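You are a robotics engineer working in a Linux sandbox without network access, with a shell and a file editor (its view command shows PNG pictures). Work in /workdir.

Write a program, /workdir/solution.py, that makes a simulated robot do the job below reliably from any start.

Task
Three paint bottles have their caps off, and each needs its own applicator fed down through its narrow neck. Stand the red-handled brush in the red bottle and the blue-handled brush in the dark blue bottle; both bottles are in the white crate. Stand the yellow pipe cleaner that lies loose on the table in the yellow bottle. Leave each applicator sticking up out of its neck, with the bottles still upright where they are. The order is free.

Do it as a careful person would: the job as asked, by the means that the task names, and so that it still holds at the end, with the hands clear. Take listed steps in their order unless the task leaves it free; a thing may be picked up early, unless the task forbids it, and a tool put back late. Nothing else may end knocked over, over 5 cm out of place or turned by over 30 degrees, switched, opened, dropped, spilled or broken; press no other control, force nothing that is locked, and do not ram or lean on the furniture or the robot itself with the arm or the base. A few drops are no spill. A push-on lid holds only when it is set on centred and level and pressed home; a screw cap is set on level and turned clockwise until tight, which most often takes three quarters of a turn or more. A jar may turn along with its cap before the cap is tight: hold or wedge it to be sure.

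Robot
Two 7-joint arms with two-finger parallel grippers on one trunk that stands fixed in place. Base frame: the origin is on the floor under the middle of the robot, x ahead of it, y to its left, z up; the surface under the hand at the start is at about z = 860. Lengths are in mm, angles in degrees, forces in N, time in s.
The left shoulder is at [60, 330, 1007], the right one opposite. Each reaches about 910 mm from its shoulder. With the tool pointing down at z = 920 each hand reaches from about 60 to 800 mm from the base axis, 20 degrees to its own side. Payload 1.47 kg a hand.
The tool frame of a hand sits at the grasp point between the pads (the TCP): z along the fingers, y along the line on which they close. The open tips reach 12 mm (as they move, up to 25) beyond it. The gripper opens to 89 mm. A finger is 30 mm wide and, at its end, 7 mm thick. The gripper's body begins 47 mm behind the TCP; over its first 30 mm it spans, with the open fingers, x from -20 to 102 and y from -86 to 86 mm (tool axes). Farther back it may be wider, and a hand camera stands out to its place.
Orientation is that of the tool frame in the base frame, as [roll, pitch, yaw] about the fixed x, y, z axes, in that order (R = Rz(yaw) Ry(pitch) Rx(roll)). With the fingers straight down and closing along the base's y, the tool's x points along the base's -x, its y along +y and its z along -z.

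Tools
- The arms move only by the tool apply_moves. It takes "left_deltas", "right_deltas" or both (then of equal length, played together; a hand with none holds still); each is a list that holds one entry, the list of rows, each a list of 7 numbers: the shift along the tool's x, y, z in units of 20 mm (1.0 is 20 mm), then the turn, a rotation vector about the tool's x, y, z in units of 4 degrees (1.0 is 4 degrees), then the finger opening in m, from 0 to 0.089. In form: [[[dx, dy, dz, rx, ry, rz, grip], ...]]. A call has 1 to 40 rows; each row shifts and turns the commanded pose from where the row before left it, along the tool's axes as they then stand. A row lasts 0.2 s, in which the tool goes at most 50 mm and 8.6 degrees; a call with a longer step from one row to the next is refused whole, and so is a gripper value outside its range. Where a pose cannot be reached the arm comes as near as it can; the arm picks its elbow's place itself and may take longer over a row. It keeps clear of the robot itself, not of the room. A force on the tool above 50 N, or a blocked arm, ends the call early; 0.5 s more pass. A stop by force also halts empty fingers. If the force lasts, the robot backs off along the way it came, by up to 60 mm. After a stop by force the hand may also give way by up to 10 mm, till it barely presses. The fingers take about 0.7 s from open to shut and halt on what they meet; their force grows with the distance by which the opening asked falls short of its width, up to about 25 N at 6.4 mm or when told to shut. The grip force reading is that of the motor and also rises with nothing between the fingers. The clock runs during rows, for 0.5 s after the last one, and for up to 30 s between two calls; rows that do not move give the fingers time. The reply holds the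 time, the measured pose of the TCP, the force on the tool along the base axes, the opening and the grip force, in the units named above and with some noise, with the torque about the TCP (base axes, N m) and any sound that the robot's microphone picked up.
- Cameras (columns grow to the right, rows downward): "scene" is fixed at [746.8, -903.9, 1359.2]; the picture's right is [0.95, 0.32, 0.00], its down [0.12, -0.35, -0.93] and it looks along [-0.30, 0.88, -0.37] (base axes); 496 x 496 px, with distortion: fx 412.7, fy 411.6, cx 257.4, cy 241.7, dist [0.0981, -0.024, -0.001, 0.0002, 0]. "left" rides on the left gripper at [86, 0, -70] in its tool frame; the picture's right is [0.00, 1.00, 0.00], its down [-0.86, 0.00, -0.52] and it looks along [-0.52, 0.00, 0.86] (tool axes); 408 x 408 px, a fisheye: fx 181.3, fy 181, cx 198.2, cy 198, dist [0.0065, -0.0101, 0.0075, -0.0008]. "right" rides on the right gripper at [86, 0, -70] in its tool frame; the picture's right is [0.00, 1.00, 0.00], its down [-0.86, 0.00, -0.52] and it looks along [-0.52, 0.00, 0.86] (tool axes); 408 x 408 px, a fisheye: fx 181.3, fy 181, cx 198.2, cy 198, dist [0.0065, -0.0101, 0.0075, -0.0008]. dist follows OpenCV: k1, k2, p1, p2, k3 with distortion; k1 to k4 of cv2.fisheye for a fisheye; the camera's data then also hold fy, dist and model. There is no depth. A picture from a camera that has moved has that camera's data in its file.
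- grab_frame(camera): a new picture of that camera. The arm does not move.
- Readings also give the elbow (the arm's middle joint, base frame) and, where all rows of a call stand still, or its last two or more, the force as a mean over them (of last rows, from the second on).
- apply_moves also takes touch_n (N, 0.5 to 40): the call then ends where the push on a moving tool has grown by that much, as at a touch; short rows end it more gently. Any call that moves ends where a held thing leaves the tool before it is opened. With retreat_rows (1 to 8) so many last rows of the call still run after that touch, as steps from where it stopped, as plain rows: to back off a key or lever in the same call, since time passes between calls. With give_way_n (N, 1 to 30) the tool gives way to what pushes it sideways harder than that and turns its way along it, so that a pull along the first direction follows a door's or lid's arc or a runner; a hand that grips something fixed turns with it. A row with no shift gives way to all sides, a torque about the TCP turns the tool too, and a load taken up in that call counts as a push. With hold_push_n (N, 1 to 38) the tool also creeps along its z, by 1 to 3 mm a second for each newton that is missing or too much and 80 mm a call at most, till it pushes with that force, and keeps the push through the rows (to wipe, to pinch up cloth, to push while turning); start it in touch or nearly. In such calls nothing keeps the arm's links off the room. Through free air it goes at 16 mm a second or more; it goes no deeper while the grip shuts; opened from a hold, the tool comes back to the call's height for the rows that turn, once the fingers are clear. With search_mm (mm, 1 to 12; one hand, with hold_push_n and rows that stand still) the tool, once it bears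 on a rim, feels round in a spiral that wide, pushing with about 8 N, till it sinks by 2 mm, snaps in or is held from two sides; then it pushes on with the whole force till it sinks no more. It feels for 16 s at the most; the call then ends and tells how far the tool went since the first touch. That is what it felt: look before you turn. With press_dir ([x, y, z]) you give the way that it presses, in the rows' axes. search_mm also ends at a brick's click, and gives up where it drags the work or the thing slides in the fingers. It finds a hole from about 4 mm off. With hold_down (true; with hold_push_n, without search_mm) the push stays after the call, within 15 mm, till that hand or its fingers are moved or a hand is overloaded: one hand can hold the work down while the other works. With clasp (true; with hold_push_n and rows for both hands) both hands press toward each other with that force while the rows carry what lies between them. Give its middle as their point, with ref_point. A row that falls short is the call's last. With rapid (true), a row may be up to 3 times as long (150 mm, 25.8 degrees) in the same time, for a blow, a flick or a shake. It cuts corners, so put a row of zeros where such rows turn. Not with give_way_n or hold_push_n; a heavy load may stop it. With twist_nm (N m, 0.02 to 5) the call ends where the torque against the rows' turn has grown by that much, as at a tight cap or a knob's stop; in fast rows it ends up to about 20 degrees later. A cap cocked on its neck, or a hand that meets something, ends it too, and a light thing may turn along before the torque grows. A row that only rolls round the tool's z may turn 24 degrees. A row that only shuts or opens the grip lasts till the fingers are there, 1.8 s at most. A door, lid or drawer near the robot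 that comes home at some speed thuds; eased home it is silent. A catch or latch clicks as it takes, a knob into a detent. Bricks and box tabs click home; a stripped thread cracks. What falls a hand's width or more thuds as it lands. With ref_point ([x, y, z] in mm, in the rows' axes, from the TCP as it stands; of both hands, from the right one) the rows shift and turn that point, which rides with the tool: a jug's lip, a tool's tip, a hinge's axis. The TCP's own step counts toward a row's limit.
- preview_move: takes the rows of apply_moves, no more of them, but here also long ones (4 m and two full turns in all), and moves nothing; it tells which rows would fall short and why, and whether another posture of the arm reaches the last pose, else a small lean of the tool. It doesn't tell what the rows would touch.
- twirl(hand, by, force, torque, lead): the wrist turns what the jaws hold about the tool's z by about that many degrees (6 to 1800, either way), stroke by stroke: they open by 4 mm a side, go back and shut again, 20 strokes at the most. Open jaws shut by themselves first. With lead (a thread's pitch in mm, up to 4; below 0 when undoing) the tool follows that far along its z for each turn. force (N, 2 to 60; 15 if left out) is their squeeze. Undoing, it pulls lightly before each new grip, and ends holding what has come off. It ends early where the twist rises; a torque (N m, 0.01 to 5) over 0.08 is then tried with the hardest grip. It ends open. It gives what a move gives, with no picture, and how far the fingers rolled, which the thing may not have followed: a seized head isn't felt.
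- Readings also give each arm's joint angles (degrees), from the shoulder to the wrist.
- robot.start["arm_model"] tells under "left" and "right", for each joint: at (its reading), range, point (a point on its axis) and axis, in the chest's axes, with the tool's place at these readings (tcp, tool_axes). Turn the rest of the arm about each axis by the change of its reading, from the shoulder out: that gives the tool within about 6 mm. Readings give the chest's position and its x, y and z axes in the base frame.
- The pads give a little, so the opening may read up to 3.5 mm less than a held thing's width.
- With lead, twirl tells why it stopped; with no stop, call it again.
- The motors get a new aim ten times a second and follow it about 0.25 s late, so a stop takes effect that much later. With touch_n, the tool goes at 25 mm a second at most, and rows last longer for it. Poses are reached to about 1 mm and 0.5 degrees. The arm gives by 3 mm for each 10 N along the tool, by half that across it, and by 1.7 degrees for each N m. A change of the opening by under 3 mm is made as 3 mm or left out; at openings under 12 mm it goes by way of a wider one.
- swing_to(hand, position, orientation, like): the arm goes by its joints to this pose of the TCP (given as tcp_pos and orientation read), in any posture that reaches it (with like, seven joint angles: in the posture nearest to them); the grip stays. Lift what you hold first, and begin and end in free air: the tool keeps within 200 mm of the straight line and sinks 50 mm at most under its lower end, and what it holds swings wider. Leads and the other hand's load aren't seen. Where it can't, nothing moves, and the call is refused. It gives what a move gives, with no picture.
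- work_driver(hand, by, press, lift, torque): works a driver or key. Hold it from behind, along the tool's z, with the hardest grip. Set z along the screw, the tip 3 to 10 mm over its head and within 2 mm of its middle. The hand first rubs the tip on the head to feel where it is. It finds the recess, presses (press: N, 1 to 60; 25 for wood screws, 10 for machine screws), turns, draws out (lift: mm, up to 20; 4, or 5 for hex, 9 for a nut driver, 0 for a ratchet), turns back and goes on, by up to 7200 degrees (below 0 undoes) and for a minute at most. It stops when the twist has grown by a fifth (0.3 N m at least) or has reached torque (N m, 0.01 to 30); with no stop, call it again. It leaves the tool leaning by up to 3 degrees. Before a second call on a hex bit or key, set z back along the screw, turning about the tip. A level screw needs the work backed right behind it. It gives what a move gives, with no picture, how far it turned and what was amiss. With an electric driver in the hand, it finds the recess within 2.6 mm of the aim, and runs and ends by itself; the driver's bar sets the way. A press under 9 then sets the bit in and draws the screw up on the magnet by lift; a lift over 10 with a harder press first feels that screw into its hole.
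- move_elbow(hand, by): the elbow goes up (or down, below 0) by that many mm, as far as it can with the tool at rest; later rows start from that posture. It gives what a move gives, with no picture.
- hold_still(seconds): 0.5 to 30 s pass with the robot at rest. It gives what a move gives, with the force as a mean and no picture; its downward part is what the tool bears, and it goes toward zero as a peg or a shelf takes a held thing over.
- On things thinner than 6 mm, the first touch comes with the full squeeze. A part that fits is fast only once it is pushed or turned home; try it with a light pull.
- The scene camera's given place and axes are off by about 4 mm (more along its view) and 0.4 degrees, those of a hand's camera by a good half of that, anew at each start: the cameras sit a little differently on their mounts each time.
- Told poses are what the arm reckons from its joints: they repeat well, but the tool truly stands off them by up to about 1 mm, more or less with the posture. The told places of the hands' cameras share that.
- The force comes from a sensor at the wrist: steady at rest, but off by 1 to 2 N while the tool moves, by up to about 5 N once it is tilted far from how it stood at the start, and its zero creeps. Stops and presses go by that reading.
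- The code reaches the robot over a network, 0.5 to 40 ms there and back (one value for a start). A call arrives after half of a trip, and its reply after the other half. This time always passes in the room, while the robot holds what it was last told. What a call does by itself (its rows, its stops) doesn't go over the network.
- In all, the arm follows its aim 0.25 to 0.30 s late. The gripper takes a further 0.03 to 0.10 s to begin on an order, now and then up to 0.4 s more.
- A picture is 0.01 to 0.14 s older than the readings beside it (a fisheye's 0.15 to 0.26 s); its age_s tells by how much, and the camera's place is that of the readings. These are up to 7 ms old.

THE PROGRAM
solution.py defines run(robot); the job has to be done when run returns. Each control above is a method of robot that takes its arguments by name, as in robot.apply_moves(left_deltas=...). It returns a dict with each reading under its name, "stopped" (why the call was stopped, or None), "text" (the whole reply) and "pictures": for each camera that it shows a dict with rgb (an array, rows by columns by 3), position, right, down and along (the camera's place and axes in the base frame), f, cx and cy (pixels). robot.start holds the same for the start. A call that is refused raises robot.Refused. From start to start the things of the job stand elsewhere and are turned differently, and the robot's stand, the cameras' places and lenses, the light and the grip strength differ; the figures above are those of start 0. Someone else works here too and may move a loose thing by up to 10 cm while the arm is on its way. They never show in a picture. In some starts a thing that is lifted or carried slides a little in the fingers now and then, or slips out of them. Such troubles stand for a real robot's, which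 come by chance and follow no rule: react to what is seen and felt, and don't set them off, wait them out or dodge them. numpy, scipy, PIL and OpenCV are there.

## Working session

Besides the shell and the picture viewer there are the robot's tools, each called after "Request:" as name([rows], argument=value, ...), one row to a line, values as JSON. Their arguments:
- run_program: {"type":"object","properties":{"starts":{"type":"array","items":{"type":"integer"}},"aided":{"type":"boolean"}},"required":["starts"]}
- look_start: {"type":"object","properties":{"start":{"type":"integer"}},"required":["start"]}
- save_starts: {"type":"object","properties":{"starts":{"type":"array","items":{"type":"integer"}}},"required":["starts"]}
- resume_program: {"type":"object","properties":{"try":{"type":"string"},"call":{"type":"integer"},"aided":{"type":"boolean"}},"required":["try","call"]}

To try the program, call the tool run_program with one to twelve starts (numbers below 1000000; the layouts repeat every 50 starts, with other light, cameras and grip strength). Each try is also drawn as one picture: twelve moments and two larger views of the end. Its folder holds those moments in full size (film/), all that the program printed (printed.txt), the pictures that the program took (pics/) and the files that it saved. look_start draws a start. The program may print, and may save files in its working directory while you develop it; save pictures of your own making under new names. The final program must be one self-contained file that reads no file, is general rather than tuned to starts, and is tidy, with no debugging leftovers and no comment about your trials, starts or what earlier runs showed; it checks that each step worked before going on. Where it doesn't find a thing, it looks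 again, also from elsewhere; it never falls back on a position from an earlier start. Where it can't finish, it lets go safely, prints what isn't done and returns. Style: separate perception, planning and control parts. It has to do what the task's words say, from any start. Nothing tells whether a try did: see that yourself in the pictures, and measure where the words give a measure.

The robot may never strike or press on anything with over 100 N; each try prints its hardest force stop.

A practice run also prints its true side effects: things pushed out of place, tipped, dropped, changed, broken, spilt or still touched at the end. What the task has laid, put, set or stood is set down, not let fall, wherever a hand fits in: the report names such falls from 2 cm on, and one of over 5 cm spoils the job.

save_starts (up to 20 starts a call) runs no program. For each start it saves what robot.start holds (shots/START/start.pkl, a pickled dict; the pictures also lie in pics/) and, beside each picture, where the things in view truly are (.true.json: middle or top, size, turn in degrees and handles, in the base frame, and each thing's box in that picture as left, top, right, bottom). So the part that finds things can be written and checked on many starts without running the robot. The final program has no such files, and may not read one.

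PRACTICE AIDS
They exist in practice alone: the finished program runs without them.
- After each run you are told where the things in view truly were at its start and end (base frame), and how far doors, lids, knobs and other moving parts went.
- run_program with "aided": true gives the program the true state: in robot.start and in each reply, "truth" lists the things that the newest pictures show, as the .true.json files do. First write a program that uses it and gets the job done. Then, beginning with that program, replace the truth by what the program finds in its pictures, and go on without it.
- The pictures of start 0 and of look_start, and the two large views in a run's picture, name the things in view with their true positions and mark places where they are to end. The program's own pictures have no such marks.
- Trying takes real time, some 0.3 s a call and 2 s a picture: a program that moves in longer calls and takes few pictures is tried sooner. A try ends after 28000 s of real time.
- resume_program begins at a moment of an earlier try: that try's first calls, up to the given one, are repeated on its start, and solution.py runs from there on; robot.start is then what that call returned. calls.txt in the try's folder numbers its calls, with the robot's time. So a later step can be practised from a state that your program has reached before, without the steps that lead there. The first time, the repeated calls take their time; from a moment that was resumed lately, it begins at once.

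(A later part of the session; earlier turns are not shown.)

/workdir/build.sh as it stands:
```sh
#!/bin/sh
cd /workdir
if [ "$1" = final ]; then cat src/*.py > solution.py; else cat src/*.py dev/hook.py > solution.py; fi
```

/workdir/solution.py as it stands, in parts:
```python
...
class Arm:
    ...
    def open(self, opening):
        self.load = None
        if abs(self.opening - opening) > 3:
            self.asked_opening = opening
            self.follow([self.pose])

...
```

```bash
cd /workdir && cat src/d_control.py src/e_job.py
```

```text
# ============================================================== control

class Arm:
    """Moves one arm.  Both arms share the latest readings."""

    def __init__(self, robot, side, readings):
        self.robot, self.side, self.readings = robot, side, readings
        self.chain = Chain(robot.start, side)
        self.asked_pose, self.asked_opening = self.pose, self.opening
        self.gripped_at = None  # the opening as the fingers shut on the load
        self.mount_error = None  # of the camera, in the tool frame
        self.load = None  # the stick in the fingers, in the tool frame

    @property
    def pose(self):
        angles = self.readings[self.side + "_orientation"]
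        return make_pose(self.readings[self.side + "_tcp_pos"],
                         Rotation.from_euler("xyz", angles, degrees=True).as_matrix())

    @property
    def joints(self):
        return np.array(self.readings[self.side + "_joint angles"])

    @property
    def opening(self):
        return self.readings[self.side + "_opening"]

    @property
    def held(self):
        """The load in the base frame."""
        return self.load.moved(self.pose)

    def grips_something(self):
        return 0.7 < self.opening < 14

    def check_load(self):
        if self.load and not self.grips_something():
            name, self.load = self.load.kind.name, None
            raise Setback(f"the {name} slipped out of the {self.side} hand")

    def rows(self, poses):
        rows, last = [], self.asked_pose
        for pose in poses:
            step = np.linalg.inv(last) @ pose
            spin = Rotation.from_matrix(step[:3, :3]).as_rotvec(degrees=True)
            rows.append([*map(float, step[:3, 3] / 20), *map(float, spin / 4), self.asked_opening / 1000])
            last = pose
        return rows

    def note(self, reply, pose):
        """Takes in the reply to a move toward `pose`."""
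        self.readings.update(reply)
        distance, angle = gap(self.pose, pose)
        self.asked_pose = self.pose if reply["stopped"] or distance > 2.5 or angle > 1 else pose
        self.check_load()

    def follow(self, poses, **options):
        """Goes through closely spaced poses; tells why it stopped early, or None."""
        for first in range(0, len(poses), 40):
            part = poses[first:first + 40]
            try:
                self.note(self.robot.apply_moves(**{self.side + "_deltas": [self.rows(part)]}, **options), part[-1])
            except self.robot.Refused as refusal:
                raise Setback(f"the {self.side} arm would not move: {refusal}") from None
            if self.readings["stopped"]:
                break
        return self.readings["stopped"]

    def expect(self, pose):
        distance, angle = gap(self.pose, pose)
        if distance > 8 or angle > 4:
            raise Setback(f"the {self.side} hand ended {distance:.0f} mm and {angle:.0f} degrees off its aim"
                          f" (stopped: {self.readings['stopped']})")

    def line(self, pose, step=30.0):
        """Goes straight to `pose` through free air."""
        self.follow(between(self.asked_pose, pose, step, 6.0))
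        self.expect(pose)

    def feel(self, poses, force=2.5):
        """Follows the poses; tells whether a touch ended the move."""
        return self.follow(poses, touch_n=force) is not None

    def swing(self, joints, pose=None):
        """Goes by the joints; a wide or refused swing is made in halves."""
        pose = self.chain.forward(joints)[0][0] if pose is None else pose
        if not self.chain.swings_wide(self.joints, joints):
            try:
                self.note(self.robot.swing_to(hand=self.side, position=pose[:3, 3].tolist(),
                                              orientation=roll_pitch_yaw(pose), like=joints.tolist()), pose)
                return self.expect(pose)
            except self.robot.Refused as refusal:
                if np.abs(joints - self.joints).max() < 25:
                    raise Setback(f"the {self.side} arm would not swing: {refusal}") from None
        self.swing((self.joints + joints) / 2)
        self.swing(joints, pose)

    def open(self, opening):
        self.load = None
        if abs(self.opening - opening) > 3:
            self.asked_opening = opening
            self.follow([self.asked_pose])

    def grip(self, stick):
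        """Shuts the fingers on a stick; tells whether they caught it."""
        self.asked_opening = 0.0
        if self.follow([self.asked_pose]):
            self.follow([self.asked_pose])
        if self.grips_something():
            self.load, self.gripped_at = stick.moved(np.linalg.inv(self.pose)), self.opening
        return self.load is not None

    def look(self):
        picture = self.robot.grab_frame(camera=self.side)["pictures"][self.side]
        if self.mount_error is None:
            self.mount_error = find_mount_error(View(picture, self.pose, self.opening, np.zeros(3)))
        return View(picture, self.pose, self.opening, self.mount_error)


# ============================================================== the job

WIDE_OPEN = 89.0
KINDS = (BLUE_BRUSH, RED_BRUSH, PIPE_CLEANER)  # the far bottle first, so that no brush is in the way

# Areas to search, as centre and reach, and sets of camera places that overlook them.
FRONT = ((400.0, 0.0), (270.0, 380.0))
BACK = ((820.0, 50.0), (170.0, 250.0))
FRONT_EYES = (((380, 220), (450, 160), (380, 100), (520, 160)),
              ((330, 150), (440, 300), (590, 250), (580, 110)))
BACK_EYES = (((720, 150), (770, 60), (720, -30)),
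             ((780, 220), (820, 120), (800, 20), (740, -110)))


class Job:
    """Does the steps in turn and keeps track of where the things are."""

    def __init__(self, robot):
        readings = dict(robot.start)
        self.left, self.right = Arm(robot, "left", readings), Arm(robot, "right", readings)
        self.lying = {}  # sticks on the table, by kind
        self.standing = {}  # sticks in their bottles, by kind
        self.necks = {}  # centres of the rims, by colour
        self.measured = None  # the colour of the neck that is known exactly
        self.clutter = np.zeros((0, 4))

    # ---------------------------------------------------------- getting about

    def other(self, arm):
        return self.right if arm is self.left else self.left

    def freedom(self, arm, without=None, alone=False):
        """The arm among all that is known, but for one stick or bottle and, if alone, the other arm."""
        spheres = [POLE, self.clutter]
        spheres += [bottle_balls(neck) for colour, neck in self.necks.items() if colour != without]
        spheres += [stick.balls() for kind, stick in self.lying.items() if kind != without]
        spheres += [stick.balls() + [0, 0, 0, 10] for stick in self.standing.values()]
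        other = self.other(arm)
        if not alone:
            spheres.append(other.chain.body_balls(other.joints))
        return Freedom(arm.chain, arm.joints, np.vstack(spheres), arm.asked_opening, arm.load)

    def reach(self, arm, plans):
        """Swings the arm to the best plan to which there is a clear way; returns that plan, or None."""
        freedom, other = self.freedom(arm), self.other(arm)
        if other.load:
            freedom = freedom.beside(other.held.balls())
        for plan in islice(plans, 25):
            if stops := freedom.route(plan.joints):
                for stop in stops[:-1]:
                    arm.swing(stop)
                arm.swing(plan.joints, plan.pose)
                return plan
        return None

    def travel(self, arm, plans, purpose):
        """Like `reach`, where it has to work; returns the plan's label."""
        plan = self.reach(arm, plans)
        if plan is None:
            raise Setback(f"the {arm.side} arm has no clear way to {purpose}")
        return plan.label

    def park(self, arm):
        side = np.sign(arm.chain.shoulder[1])
        if side * arm.pose[1, 3] < 450:
            candidates = [(shift + lift, reaching([330, side * (470 + shift), TABLE + 340 + lift], 20 * side, 75), (), None)
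                          for shift, lift in product((0, 80), (0, 60))]
            self.travel(arm, self.freedom(arm).plans(candidates), "rest")

    def get_clear(self):
        """After a setback: lifts whatever is low, straight out of where it is."""
        for arm in (self.left, self.right):
            if not arm.grips_something():
                arm.load = None
            bottom = min(hand_bottom(arm.pose, arm.opening), arm.held.tip[2] if arm.load else np.inf)
            way = arm.held.axis if arm.load and arm.held.axis[2] > 0.8 else UP
            if bottom < SKYLINE + 15:
                arm.line(shifted(arm.pose, (SKYLINE + 25 - bottom) * way), 15)

    # ---------------------------------------------------------- finding things

    def survey(self, eyes):
        """Pictures of the front of the table, a list for each empty hand."""
        views = {arm: [] for arm in (self.left, self.right) if not arm.load}
        for (x, y), arm in product(eyes, views):
            arm.open(WIDE_OPEN)
            side = np.sign(arm.chain.shoulder[1])
            eye = np.array([x, side * y + 50, TABLE + 340])
            pose = with_camera_at(eye, reaching(eye, -20 * side, 75))
            if self.reach(arm, self.freedom(arm).plans([(0.0, pose, (), None)])):
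                views[arm].append(arm.look())
        return [taken for taken in views.values() if taken]

    def search_table(self, enough):
        """Finds what lies on the table, the yellow bottle and what stands in the way, till `enough()`."""
        held = [arm.load.kind for arm in (self.left, self.right) if arm.load]
        views = []
        for eyes in FRONT_EYES:
            groups = self.survey(eyes)
            views += sum(groups, [])
            if groups:
                self.lying = {kind: stick for kind in KINDS if kind not in (*self.standing, *held)
                              and (stick := find_lying(kind, views, *FRONT))}
                neck = find_neck("yellow", views, *FRONT)
                if neck is not None and PIPE_CLEANER not in self.standing:
                    self.necks["yellow"] = neck
                self.clutter = columns(np.vstack([find_clutter(group, *FRONT) for group in groups]), self.necks.values())
            if enough():
                return

    def search_crate(self, arm, colour):
        views = []
        for eyes in BACK_EYES:
            for x, y in eyes:
                eye = np.array([x, y, TABLE + 370.0])
                if self.reach(arm, plan_look(self.freedom(arm), eye + [110, 0, -220], [(0.0, eye)], (35, 50))):
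                    views.append(arm.look())
            for wanted in ("blue", "red"):
                neck = find_neck(wanted, views, *BACK) if views and wanted not in self.necks else None
                if neck is not None:
                    self.necks[wanted] = neck
            if colour in self.necks:
                return

    def locate(self, kind):
        """Sees to it that the stick's place on the table is known."""
        if kind not in self.lying:
            self.search_table(lambda: kind in self.lying and "yellow" in self.necks)
        if kind not in self.lying:
            raise Setback(f"the {kind.name} is not to be seen on the table")

    def measure_neck(self, colour):
        """Looks down the neck from close by, if it can with the hand that is going to feed it."""
        arm = self.right if self.left.load else self.left
        self.park(self.other(arm))
        arm.open(WIDE_OPEN)
        if colour == "yellow" and colour not in self.necks:
            self.search_table(lambda: colour in self.necks)
            self.park(self.other(arm))
        elif colour not in self.necks:
            self.search_crate(arm, colour)
        if colour not in self.necks:
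            raise Setback(f"the {colour} bottle is not to be seen")
        neck, views = self.necks[colour], []
        back = azimuth(arm.chain.shoulder - neck)
        for offset in (55 * heading(back + 60), 55 * heading(back - 60), 5 * heading(back)):
            eyes = [(shift + lift, neck + offset + shift * heading(back) + (180 + lift) * UP)
                    for shift, lift in product((0, 20, 45), (0, 40))]
            if self.reach(arm, plan_look(self.freedom(arm), neck, eyes, (30, 45, 60))):
                views.append(arm.look())
        neck = confirm_neck(colour, views, self.necks.pop(colour)) if views else None
        if neck is None:
            raise Setback(f"the {colour} bottle is not where it was seen")
        self.necks[colour], self.measured = neck, colour

    def measure_load(self, holder, watcher, pose, slide):
        """Moves the holder on to `pose` before the watcher's eye and corrects its load by what is seen.

        The stick may have slid by as much as `slide`.  Returns the two sightings.
        """
        first = watcher.look(), holder.pose
        holder.line(pose, 13)
        second = watcher.look(), holder.pose
        found = find_held(holder.load, [first, second], [second[0], first[0]], slide)
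        if found is None:
            raise Setback(f"the {holder.load.kind.name} is not to be seen in the {holder.side} hand")
        holder.load = found
        return [first, second]

    # ---------------------------------------------------------- picking up

    def pinch(self, arm, kind, pose):
        """Comes down on a lying stick, looking twice on the way; tells whether it is in the hand."""
        known, view = self.lying.pop(kind), arm.look()
        stick = find_lying(kind, [view], known.at(kind.length / 2), (130, 130))
        if not stick or min(stick.offset_from(known), stick.flipped().offset_from(known)) > kind.dyed_from + 20:
            return False
        arm.open(PINCH_OPENING)
        blocked = arm.feel(between(arm.pose, shifted(pose, 30 * UP), 5.0), 4.0)
        stick = None if blocked else confirm_lying(known, arm.look())
        if stick:
            pose = pinch_pose(stick, stick.place_of(pose[:3, 3]), np.sign(pose[:3, 0] @ stick.axis))
            arm.line(shifted(pose, 14 * UP), 12)
            near = shifted(pose, 3 * UP)
            arm.feel(between(arm.pose, near, 3.0) + between(near, shifted(pose, -3 * UP), 0.75))
            if arm.pose[2, 3] > near[2, 3] or not arm.grip(stick):
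                arm.open(PINCH_OPENING)
        arm.line(rising(arm.pose))
        return arm.load is not None

    def lay_down(self, arm):
        kind = arm.load.kind
        self.park(self.other(arm))
        pose = self.travel(arm, plan_lay_down(self.freedom(arm)), f"lay the {kind.name} down")
        near = shifted(pose, 15 * UP)
        arm.feel(between(arm.pose, near, 5.0) + between(near, pose, 1.5))
        if arm.pose[2, 3] > pose[2, 3] + 20:
            self.clutter = np.vstack([self.clutter, arm.held.balls()])
            raise Setback(f"something is in the way of laying the {kind.name} down")
        arm.open(PINCH_OPENING + 6)
        arm.line(rising(arm.pose))

    def pick_up(self, kind):
        """Ends with the stick in the right hand; one that lies awkwardly is first laid in the open."""
        _, lowest, highest = kind.pinch_at
        anywhere = np.arange(15, kind.length - 5, 8.0)
        for _ in range(6):
            self.locate(kind)
            for arm, places, margin in ((self.right, np.arange(lowest, highest + 1, 5.0), 6.0),
                                        (self.right, anywhere, 3.0), (self.left, anywhere, 3.0)):
                self.park(self.other(arm))
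                arm.open(WIDE_OPEN)
                freedom = replace(self.freedom(arm, without=kind), opening=PINCH_OPENING)
                if plan := self.reach(arm, plan_pinch(freedom, self.lying[kind], places, margin)):
                    break
            else:
                del self.lying[kind]
                raise Setback(f"no hand can reach the {kind.name}")
            if self.pinch(arm, kind, plan.label):
                if places is not anywhere:
                    return
                self.lay_down(arm)
        raise Setback(f"the {kind.name} could not be picked up")

    # ---------------------------------------------------------- handing over

    def offer(self):
        """The right hand holds the stick upright at the station; returns the left one's sightings of it."""
        giver, taker = self.right, self.left
        kind = giver.load.kind
        taker.open(WIDE_OPEN)
        for _ in range(3):
            self.park(taker)
            self.travel(giver, plan_offer(self.freedom(giver), self.freedom(taker, alone=True)), "offer its load")
            pose = backed_off(giver.pose, SIDESTEP)
            stick = giver.load.moved(backed_off(giver.pose, SIDESTEP / 2))
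            freedom = self.freedom(taker).beside(stick.balls() + [0, 0, 0, SIDESTEP / 2])
            self.travel(taker, plan_side_view(freedom, pose, stick.tip, stick.at(kind.length + 10)), "see the offered stick")
            sightings = self.measure_load(giver, taker, pose, kind.dyed_from + 30)
            giver.load = right_way_round(giver.load, sightings)
            if not 5 < giver.load.place_of(FINGER_REACH * UP) < kind.hold_at - 40:
                self.lay_down(giver)
                raise Setback(f"the {kind.name} sits too far along in the right hand to be handed over")
            if angle_between(giver.held.axis, UP) < 12 and any(plan_take(self.freedom(taker), giver.held, giver.pose)):
                return sightings
        raise Setback(f"the {kind.name} keeps turning in the right hand")

    def face_offer(self, sightings):
        """Brings the left hand before the offered stick, in line with its hook; returns the direction."""
        giver, taker = self.right, self.left
        for _ in range(3):
            direction = self.travel(taker, plan_take(self.freedom(taker), giver.held, giver.pose), "take the stick")
            if giver.load.kind.hook:
                sightings.append((taker.look(), giver.pose))
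                giver.load = fit_hook(giver.load, sightings).stick
            if abs((taking_direction(giver.held, giver.pose) - direction + 90) % 180 - 90) < 13:
                return direction
        raise Setback(f"the hook of the {giver.load.kind.name} is not clear to see")

    def hand_over(self):
        giver, taker = self.right, self.left
        sightings = self.offer()
        taker.open(HOLD_OPENING)
        direction = self.face_offer(sightings)
        pose = hold_pose(giver.held, direction)
        taker.line(backed_off(pose, 40), 15)
        taker.line(pose, 12)
        giver.check_load()
        stick = giver.held
        if not taker.grip(stick):
            taker.open(HOLD_OPENING)
            taker.line(backed_off(pose, 70))
            raise Setback(f"the left hand missed the {stick.kind.name}")
        giver.open(HOLD_OPENING)
        giver.line(backed_off(giver.pose, 90))
        taker.check_load()

    # ---------------------------------------------------------- feeding

    def watch_feed(self, feed):
        """Puts the right camera where it sees the stick go into the neck."""
        feeder, watcher = self.left, self.right
        poses = feed.way_in(feeder.load, 60)
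        postures = feeder.chain.track(feeder.joints, poses + [backed_off(poses[-1], 90)])
        freedom = self.freedom(watcher).beside(feeder.held.balls(), feeder.load.moved(poses[0]).balls(),
                                               *map(feeder.chain.body_balls, [] if postures is None else postures))
        self.travel(watcher, plan_side_view(freedom, poses[0], feed.neck, feed.neck + 160 * UP), "watch the neck")

    def aim(self, colour):
        """Brings the tip over the neck; returns the feed and a picture of the empty neck."""
        feeder = self.left
        for _ in range(4):
            self.park(self.right)
            feed = self.travel(feeder, plan_feed(self.freedom(feeder, without=colour), self.necks[colour]),
                               f"reach the {colour} bottle")
            self.watch_feed(feed)
            expected = feeder.load
            views = [view for view, _ in self.measure_load(feeder, self.right, feed.pose(expected, -HOVER), 35)]
            if not is_in_place(colour, views, feed.neck):
                self.measured = None
                raise Setback(f"the {colour} bottle is no longer to be seen where it was")
            if feeder.load.offset_from(expected) < 18:
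                feeder.line(feed.pose(feeder.load, -HOVER), 12)
                return feed, views[0]
        raise Setback(f"the {feeder.load.kind.name} keeps moving in the left hand")

    def enter(self, feed, backdrop):
        """Puts the tip through the neck."""
        feeder, name = self.left, self.left.load.kind.name
        feeder.line(feed.pose(feeder.load, -20), 10)
        if feeder.feel(feed.path(feeder.load, -20, 30, 2.5)):
            self.measured = None
            raise Setback(f"the {name} met something at the neck")
        seen = find_held(feeder.load, [(self.right.look(), feeder.pose)], [backdrop])
        if seen and distance_to_axis(seen.moved(feeder.pose), feed.neck) > NECK_RADIUS:
            self.measured = None
            raise Setback(f"the {name} went past the neck")

    def lower(self, feed):
        """Goes down till the tip touches the floor or the fingers are just over the rim."""
        feeder, load = self.left, self.left.load
        last = min(deepest_feed(load), BOTTLE_DEPTH + 15)
        slow = min(last, BOTTLE_DEPTH) - 12
        touched = feeder.feel(feed.path(load, 30, slow, 5.0) + feed.path(load, slow, last, 1.0))
        depth = feeder.held.place_of(feed.neck)
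        if depth < slow - 5 or (not touched and last == BOTTLE_DEPTH + 15):
            raise Setback(f"the {load.kind.name} found no floor where it should, at a depth of {depth:.0f} mm")
        if touched:
            feeder.line(shifted(feeder.pose, 1.5 * UP))

    def feed(self, kind):
        feeder, watcher = self.left, self.right
        feed, backdrop = self.aim(kind.colour)
        if deepest_feed(feeder.load) < BOTTLE_DEPTH - 20 or feeder.opening > feeder.gripped_at + 1.5:
            self.lay_down(feeder)
            raise Setback(f"the {kind.name} sits badly in the left hand")
        self.enter(feed, backdrop)
        self.lower(feed)
        self.standing[kind] = feeder.held
        feeder.open(55.0)
        feeder.line(backed_off(feeder.pose, 90), 15)
        if not is_standing(kind, feed.neck, watcher.look(), backdrop):
            del self.standing[kind]
            raise Setback(f"the {kind.name} is not to be seen in the neck")

    # ---------------------------------------------------------- all of it

    def stand(self, kind):
        """Carries on with one applicator from wherever it is now."""
        self.get_clear()
        if not (self.left.load or self.right.load):
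            self.locate(kind)
        if self.measured != kind.colour:
            self.measure_neck(kind.colour)
        if not (self.left.load or self.right.load):
            self.pick_up(kind)
        if not self.left.load:
            self.hand_over()
        self.feed(kind)

    def let_go(self):
        """Lays down whatever is still in a hand."""
        self.get_clear()
        for arm in (self.left, self.right):
            if arm.load:
                self.lay_down(arm)

    def rest(self):
        self.get_clear()
        for arm in (self.right, self.left):
            self.park(arm)


def persist(step, tries):
    """Runs a step till it works, at most so many times."""
    for _ in range(tries):
        try:
            return step()
        except Setback as setback:
            print(f"Setback: {setback}.")


def run(robot):
    job = Job(robot)
    for kind in KINDS:
        for _ in range(2):
            if kind not in job.standing:
                persist(lambda: job.stand(kind), 4)
                persist(job.let_go, 3)
    persist(job.rest, 3)
    missing = [kind for kind in KINDS if kind not in job.standing]
    for kind in missing:
        print(f"Not done: the {kind.name} does not stand in the {kind.colour} bottle.")
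    if not missing:
        print("Done: all three applicators stand in their bottles.")
```

```bash
cd /workdir && cat dev/hook.py dev/lib.py dev/pics.py dev/held_maps.py dev/fake.py; ls runs
```

```text
# ---- development recorder
import pickle as _pickle, time as _time, traceback as _tb
class _Rec:
    def __init__(s, robot):
        s._r = robot; s.start = robot.start; s.Refused = robot.Refused; s.log = []; s.truth = robot.start.get('truth')
    def __getattr__(s, name):
        f = getattr(s._r, name)
        def call(**k):
            who = [fr.name for fr in _tb.extract_stack()[:-1] if fr.filename.endswith('solution.py')]
            try: r = f(**k)
            except s.Refused as e:
                s.log.append((name, k, str(e), who)); print('  refused', name, e); raise
            s.log.append((name, k, r, who))
            if 'truth' in r: s.truth = r['truth']
            if name in ('apply_moves', 'swing_to'):
                for h in ('left', 'right'):
                    if k.get('hand') == h or h + '_deltas' in k:
                        extra = [l for l in r['text'].split('\n') if 'sound' in l or 'heard' in l]
                        print(f"  #{len(s.log)} {r['time']:.0f}s {name[:5]} {'/'.join(w for w in who[2:] if w not in ('follow',))} {h[0]}", r[h + '_tcp_pos'], 'q', [int(x) for x in r[h + '_joint angles']], 'F', r[h + '_ft_force'], 'w', r[h + '_opening'], (r['stopped'] or '')[:90], *extra)
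            elif name == 'grab_frame':
                print(f"  #{len(s.log)} pic {k['camera']} {'/'.join(who[2:])}")
            return r
        return call
_run = run
def run(robot):
    rec = _Rec(robot); t = _time.process_time()
    try: _run(rec)
    finally:
        _pickle.dump((robot.start, rec.log), open('log.pkl', 'wb'))
        print('cpu', round(_time.process_time() - t, 1))
        print('\n' * 3 + '.' * 1500)
import glob, pickle, sys, numpy as np
src = ''.join(open(f).read() for f in sorted(glob.glob('/workdir/src/*.py')))
open('/tmp/srcall.py','w').write(src)
sys.path.insert(0,'/tmp')
import importlib, srcall
from srcall import *
np.set_printoptions(precision=1, suppress=True, linewidth=170)
def load(run):
    return pickle.load(open(glob.glob(f'/workdir/runs/{run}*/log.pkl')[0], 'rb'))
def pose_of(r, side):
    return make_pose(r[side + '_tcp_pos'], Rotation.from_euler('xyz', r[side + '_orientation'], degrees=True).as_matrix())
def view_of(log, n, err=np.zeros(3)):
    e = log[n - 1]; side = e[1]['camera']
    r = [x[2] for x in log[:n] if isinstance(x[2], dict) and side + '_tcp_pos' in x[2]][-1]
    return View(e[2]['pictures'][side], pose_of(r, side), r[side + '_opening'], err)
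def save(name, ims, cols=None, sc=1):
    ims = [np.asarray(i) for i in ims]
    ims = [np.dstack([i] * 3) if i.ndim == 2 else i for i in ims]
    ims = [cv2.resize(np.clip(i, 0, 255).astype(np.uint8), None, fx=sc, fy=sc, interpolation=cv2.INTER_LINEAR) for i in ims]
    cols = cols or len(ims); h = max(i.shape[0] for i in ims) + 2; w = max(i.shape[1] for i in ims) + 2; rows = (len(ims) + cols - 1) // cols
    c = np.zeros((rows * h, cols * w, 3), np.uint8)
    for k, i in enumerate(ims): c[k // cols * h:k // cols * h + i.shape[0], k % cols * w:k % cols * w + i.shape[1]] = i
    cv2.imwrite('/workdir/v/' + name + '.png', c[:, :, ::-1])
def readings_at(log, n):
    return [x[2] for x in log[:n] if isinstance(x[2], dict) and 'left_tcp_pos' in x[2]][-1]
class Run:
    def __init__(s, run):
        s.start, s.log = load(run); s.err = {}
        for n, e in enumerate(s.log, 1):
            if e[0] == 'grab_frame' and e[1]['camera'] not in s.err: s.err[e[1]['camera']] = find_mount_error(view_of(s.log, n))
    def view(s, n): return view_of(s.log, n, s.err[s.log[n - 1][1]['camera']])
    def pose(s, n, side): return pose_of(readings_at(s.log, n), side)
    def truth(s, n, name=None): return [t for t in s.log[n - 1][2].get('truth', []) if name in (None, t['name'])]
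    def pics(s, who): return [n for n, e in enumerate(s.log, 1) if e[0] == 'grab_frame' and who in '/'.join(e[3])]
import sys, glob, pickle, cv2, numpy as np
# pics.py run out scale cols n[:x0,y0,x1,y1]...
S = pickle.load(open(glob.glob(f'/workdir/runs/{sys.argv[1]}*/log.pkl')[0], 'rb'))[1]
out = sys.argv[2]; sc = float(sys.argv[3]); cols = int(sys.argv[4]); ims = []
tags = sys.argv[5:]
crop0 = None
for t in tags:
    crop = crop0
    if t.startswith('crop='): crop0 = [int(x) for x in t[5:].split(',')]; continue
    if ':' in t: t, c = t.split(':'); crop = [int(x) for x in c.split(',')]
    e = S[int(t) - 1]; im = e[2]['pictures'][e[1]['camera']]['rgb'][:, :, ::-1]
    if crop: im = im[crop[1]:crop[3], crop[0]:crop[2]]
    im = cv2.resize(im, None, fx=sc, fy=sc, interpolation=cv2.INTER_CUBIC); cv2.putText(im, t + e[1]['camera'][0], (3, 14), 0, 0.55, (0, 255, 0), 1); ims.append(im)
h = max(i.shape[0] for i in ims); w = max(i.shape[1] for i in ims); rows = (len(ims) + cols - 1) // cols
c = np.zeros((rows * h, cols * w, 3), np.uint8)
for k, i in enumerate(ims): c[k // cols * h:k // cols * h + i.shape[0], k % cols * w:k % cols * w + i.shape[1]] = i
cv2.imwrite(out, c)
import sys,time; sys.path.insert(0,'/workdir/dev')
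from lib import *
R=Run(sys.argv[1]); ims=[]
for spec in sys.argv[2:]:
    a,b,c=spec.split(','); a=int(a); b=int(b); k={'b':BLUE_BRUSH,'r':RED_BRUSH,'y':PIPE_CLEANER}[c]
    h='right' if R.log[a-1][1]['camera']=='left' else 'left'
    ta,tb=R.pose(a,h),R.pose(b,h); va,vb=R.view(a),R.view(b)
    up=across(ta[:3,:3].T@UP,[0,1,0]); c0=np.array([0,0,22.]) if h=='right' else np.array([0,0,10.])-(k.hold_at-k.length/2+15)*up
    side=np.cross(up,[0,1,0]); pts=grid(make_pose(c0,np.column_stack([side,-up,np.cross(side,-up)])),32,135,0.5)
    rid=lambda m,half: np.nan_to_num(soft(ridges(np.float32(m.T),.5),half).clip(0).T,nan=.15)*255
    ims+= [np.nan_to_num(va.colours(transform(ta,pts)))*1.5, np.nan_to_num(vb.colours(transform(tb,pts)))*1.5, rid(change(va,vb,transform(ta,pts)),.15), rid(change(vb,va,transform(tb,pts)),.15), rid(dye_seen(k,[(va,ta),(vb,tb)],pts),.06)]
save('a',ims,15,1)
"""Kinematic stand-in for the robot with true positions as perception: tests the planning on all layouts."""
import sys, json, time; sys.path.insert(0, '/workdir/dev')
from lib import *
import srcall as S
class Fake:
    class Refused(Exception): pass
    def __init__(s, n, tweak=None):
        s.start = pickle.load(open(f'/workdir/shots/{n}/start.pkl', 'rb')); s.r = dict(s.start); s.ch = {h: Chain(s.start, h) for h in ('left', 'right')}
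        s.T = layout(n); s.log = []; s.travelled = 0
    def put(s, h, q):
        t = s.ch[h].forward(q)[0][0]; s.travelled += np.abs(q - s.r[h + '_joint angles']).max()
        s.r.update({h + '_tcp_pos': t[:3, 3], h + '_orientation': roll_pitch_yaw(t), h + '_joint angles': q, 'stopped': None}); s.log.append((h, q, t))
        import traceback
        if VERBOSE: print('   ', h[0], '/'.join(f.name for f in traceback.extract_stack() if 'srcall' in f.filename and f.name not in ('run', 'persist', '<lambda>', 'stand', 'follow', 'travel')), t[:3, 3].round(), q.round())
        return dict(s.r)
    def swing_to(s, hand, position, orientation, like):
        goal = make_pose(position, Rotation.from_euler('xyz', orientation, degrees=True).as_matrix())
        return s.put(hand, s.ch[hand].solve(goal, like, 10)[0][0])
    def apply_moves(s, touch_n=None, **k):
        (key, (rows,)), = k.items(); h = key.split('_')[0]; p = pose_of(s.r, h); q = np.array(s.r[h + '_joint angles']); stop = None
        arm = getattr(s.job, h)
        for row in rows:
            assert np.linalg.norm(row[:3]) * 20 <= 50 and np.linalg.norm(row[3:6]) * 4 <= 8.6, row
            p = p @ make_pose(np.array(row[:3]) * 20, Rotation.from_rotvec(np.array(row[3:6]) * 4, degrees=True).as_matrix()); q = s.ch[h].solve(p, q, 10)[0][0]
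            if touch_n and (hand_bottom(p, 20) < TABLE + 0.3 or arm.load and arm.held.axis[2] > .8 and arm.load.moved(p).place_of(s.job.necks[arm.load.kind.colour]) > BOTTLE_DEPTH): stop = 'touch'; break
        s.r[h + '_opening'] = max(rows[-1][6] * 1000, 5); r = s.put(h, q); r['stopped'] = stop; return r
    def grab_frame(s, camera): return {'pictures': {camera: s.start['pictures'][camera]}}
def layout(n):
    T = {}
    for f in glob.glob(f'/workdir/shots/{n}/pics/*.true.json'):
        d = json.load(open(f)); d = d['things'] if isinstance(d, dict) else d
        for t in d: T[(t['name'], tuple(t.get('centre', t.get('top'))))] = t
    return list(T.values())
VERBOSE = '-v' in sys.argv; SHOW = '-s' in sys.argv
def trial(n):
    robot = Fake(n); by = lambda name: [t for t in robot.T if t['name'] == name]
    red = np.array(by('paint red')[0]['top']) + 142 * UP
    yb = by('paint yellow')
    necks = {'red': red, 'blue': red + [48, 37, 0], 'yellow': np.array(yb[0]['top']) + 142 * UP}
    sticks = {}
    for k, t in zip((BLUE_BRUSH, RED_BRUSH), by('art brush')):
        ax = -heading(t['yaw']); sticks[k] = Stick(k, np.array(t['centre']) - 112.5 * ax - UP, ax, -UP)
    assert len(sticks) == 2
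    sticks[PIPE_CLEANER] = Stick(PIPE_CLEANER, red * [1, 1, 0] + [309.5 - 800, -275 + 13, 862.7], heading(180), unit([0, .3, -1]))
    rim = lambda c, r, z: [red * [1, 1, 0] + [*c, z] + r * heading(a) for a in range(0, 360, 10)]
    S.find_lying = lambda kind, *a: sticks[kind]
    S.confirm_lying = lambda stick, *a: stick
    S.find_neck = lambda c, *a: necks[c]
    S.confirm_neck = lambda c, *a: necks[c]
    S.find_clutter = lambda *a: np.array(rim((-257, -240), 45, 946) + rim((-300, 258), 34, 920) + rim((-176, 50), 60, 884))
    S.find_held = lambda load, *a: load
    S.fit_hook = lambda stick, *a: Match(1, stick)
    S.right_way_round = lambda stick, *a: stick
    S.is_in_place = lambda *a: True
    S.is_standing = lambda *a: True
    S.find_mount_error = lambda v: np.zeros(3)
    init = S.Job.__dict__.get('_init', S.Job.__init__); S.Job._init = init
    def hooked(self, r): init(self, r); r.job = self
    S.Job.__init__ = hooked
    lay = S.Job.__dict__.get('_lay', S.Job.lay_down); S.Job._lay = lay
    def lay2(self, arm):
        load = arm.load; print('lay down', load.kind.name, arm.side); lay(self, arm); st = load.moved(robot.log[-3][2]); sticks[load.kind] = replace(st, tip=st.tip * [1, 1, 0] + 863 * UP, bend=np.cross(UP, st.axis))
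    S.Job.lay_down = lay2
    feed = S.Job.__dict__.get('_aim', S.Job.aim); S.Job._aim = feed
    def aim2(self, c):
        r = feed(self, c); e = self.right.pose[:3, :3] @ CAMERA_PLACE + self.right.pose[:3, 3] - r[0].neck
        (VERBOSE or c == 'yellow' or SHOW) and print(f'   {c}: swerve {r[0].direction - azimuth(r[0].neck - self.left.chain.shoulder):.0f} lean {r[0].lean} q', self.left.joints.round(), f'eye {(azimuth(e) - r[0].direction + 180) % 360 - 180:.0f} deg {np.hypot(*e[:2]):.0f}', self.right.joints.round()); return r
    S.Job.aim = aim2
    t = time.time(); print('start', n); S.run(robot); print(f'   {len(robot.log)} moves, joint travel {robot.travelled:.0f}, top {max(l[2][2,3] for l in robot.log):.0f}, {time.time() - t:.0f}s', flush=True)
if __name__ == '__main__':
    for n in [a for a in sys.argv[1:] if a[0] != '-']:
        try: trial(int(n))
        except (IndexError, AssertionError) as e: print('start', n, 'no truth', repr(e))
003_start2
004_start2
005_start2
006_start2
007_start2
008_start2
009_start2
010_start2
```

```bash
cd /workdir && ./build.sh && python -c "import ast;ast.parse(open('solution.py').read())"
```

```text
(no output)
```

Request:
run_program(starts=[2], aided=true)

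```text
start 2: the program ran to its end; ended at 394 s after 228 calls; force stops 0; side effects: none; picture: runs/011_start2/film.png
truly, at the start (base frame, mm): art brush middle [369.0, 37.0, 865.0], turned 18.0 degrees; paint red top [800.0, 87.0, 871.0], turned 180.0 degrees; art brush middle [276.0, 136.0, 865.0], turned 173.0 degrees; paint blue top [848.0, 124.0, 871.0], turned 180.0 degrees; pipe cleaner middle [226.0, -172.0, 855.0], turned 90.0 degrees; paint yellow top [363.0, -183.0, 864.0], turned 62.0 degrees; paint bottle middle [363.0, -183.0, 933.0], turned 62.0 degrees; paint bowl middle [543.0, -153.0, 918.0], turned 180.0 degrees; paint bowl middle [543.0, -153.0, 910.0], turned 180.0 degrees; paint bowl middle [543.0, -153.0, 903.0], turned 180.0 degrees; paint bowl middle [543.0, -153.0, 895.0], turned 180.0 degrees; paint bowl middle [543.0, -153.0, 888.0], turned 180.0 degrees; left snap tab of the clear bead box middle [488.0, -313.0, 890.0], turned to -0.0 degrees (shut 0.0, open 60.0); scribbled scrap middle [474.0, 209.0, 860.0], turned -152.0 degrees; mixing pot middle [500.0, 345.0, 890.0], turned 180.0 degrees; craft feather middle [667.0, -160.0, 931.0], turned 147.0 degrees
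truly, at the end (base frame, mm): art brush middle [799.0, 83.0, 983.0], turned 68.0 degrees; paint red top [800.0, 87.0, 871.0], turned 180.0 degrees; art brush middle [847.0, 124.0, 983.0], turned 4.0 degrees; paint blue top [848.0, 124.0, 871.0], turned 180.0 degrees; pipe cleaner middle [364.0, -174.0, 989.0], turned 9.0 degrees; paint yellow top [363.0, -183.0, 864.0], turned 62.0 degrees; right snap tab of the clear bead box middle [492.0, -453.0, 890.0], turned to -0.0 degrees (shut 0.0, open 60.0); mixing pot middle [500.0, 345.0, 890.0], turned 180.0 degrees; left snap tab of the clear bead box middle [488.0, -313.0, 890.0], turned to -0.0 degrees (shut 0.0, open 60.0); clear bead box lid middle [545.0, -381.0, 892.0], turned to -0.0 degrees (shut 0.0, open 100.0); wooden plaque middle [510.0, 560.0, 864.0], turned 180.0 degrees; wooden bead middle [548.0, -447.0, 869.0], turned 180.0 degrees; left snap tab of the frosted bead box middle [510.0, -643.0, 890.0], turned to -0.0 degrees (shut 0.0, open 60.0); paint bottle middle [363.0, -183.0, 933.0], turned 62.0 degrees; wooden stirrer middle [550.0, 490.0, 861.0], turned 176.0 degrees; clear bead box middle [544.0, -381.0, 875.0], turned -179.0 degrees
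truly, parts that move: left snap tab of the clear bead box turns from 0 (shut) to 60 (open) degrees: -0 at the start, -0 to -0 on the way, -0 at the end; right snap tab of the clear bead box turns from 0 (shut) to 60 (open) degrees: -0 at the start, -0 to -0 on the way, -0 at the end; clear bead box lid turns from 0 (shut) to 100 (open) degrees: -0 at the start, -0 to -0 on the way, -0 at the end; left snap tab of the frosted bead box turns from 0 (shut) to 60 (open) degrees: -0 at the start, -0 to -0 on the way, -0 at the end; craft glue pump slides from 0 (shut) to 13 (open) mm: -0 at the start, -0 to -0 on the way, -0 at the end
pic right persist/<lambda>/stand/feed/enter/look
  #222 384s apply persist/<lambda>/stand/feed/lower/feel l [356.3, -172.8, 1031.5] q [56, 0, 3, 140, 2, -19, -1] F [0.8, 0.5, -0.2] w 2.8 
  #223 385s apply persist/<lambda>/stand/feed/open l [357.1, -173.1, 1030.8] q [56, 0, 2, 139, 0, -20, 0] F [0.8, 0.5, -0.4] w 55.2 
  #224 386s apply persist/<lambda>/stand/feed/line l [317.1, -105.6, 1074.0] q [58, -20, 0, 152, -5, -11, 4] F [1.0, 0.4, -0.7] w 55.2 
  #225 pic right persist/<lambda>/stand/feed/look
  #226 390s swing persist/rest/park/travel/reach/swing r [329.8, -470.3, 1200.8] q [-27, -40, 0, 116, 1, 88, -8] F [0.2, 0.3, 0.2] w 88.4 
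  #227 392s swing persist/rest/park/travel/reach/swing/swing l [505.2, 216.2, 1128.1] q [14, -30, 0, 134, -1, 38, -2] F [0.3, 0.3, 0.7] w 55.2 
  #228 394s swing persist/rest/park/travel/reach/swing/swing l [330.0, 469.9, 1199.6] q [-27, -40, -1, 117, 1, 88, -8] F [0.2, 0.1, 0.6] w 55.2 
Done: all three applicators stand in their bottles.
cpu 60.1



............................................................................................................................................................................................................................................................................................................................................................................................................................................................................................................................................................................................................................................................................................................................................................................................................................................................................................................................................................................................................................................................................................................................................................................................................................................................................................................................................................................................................................................................................................................................................................
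```

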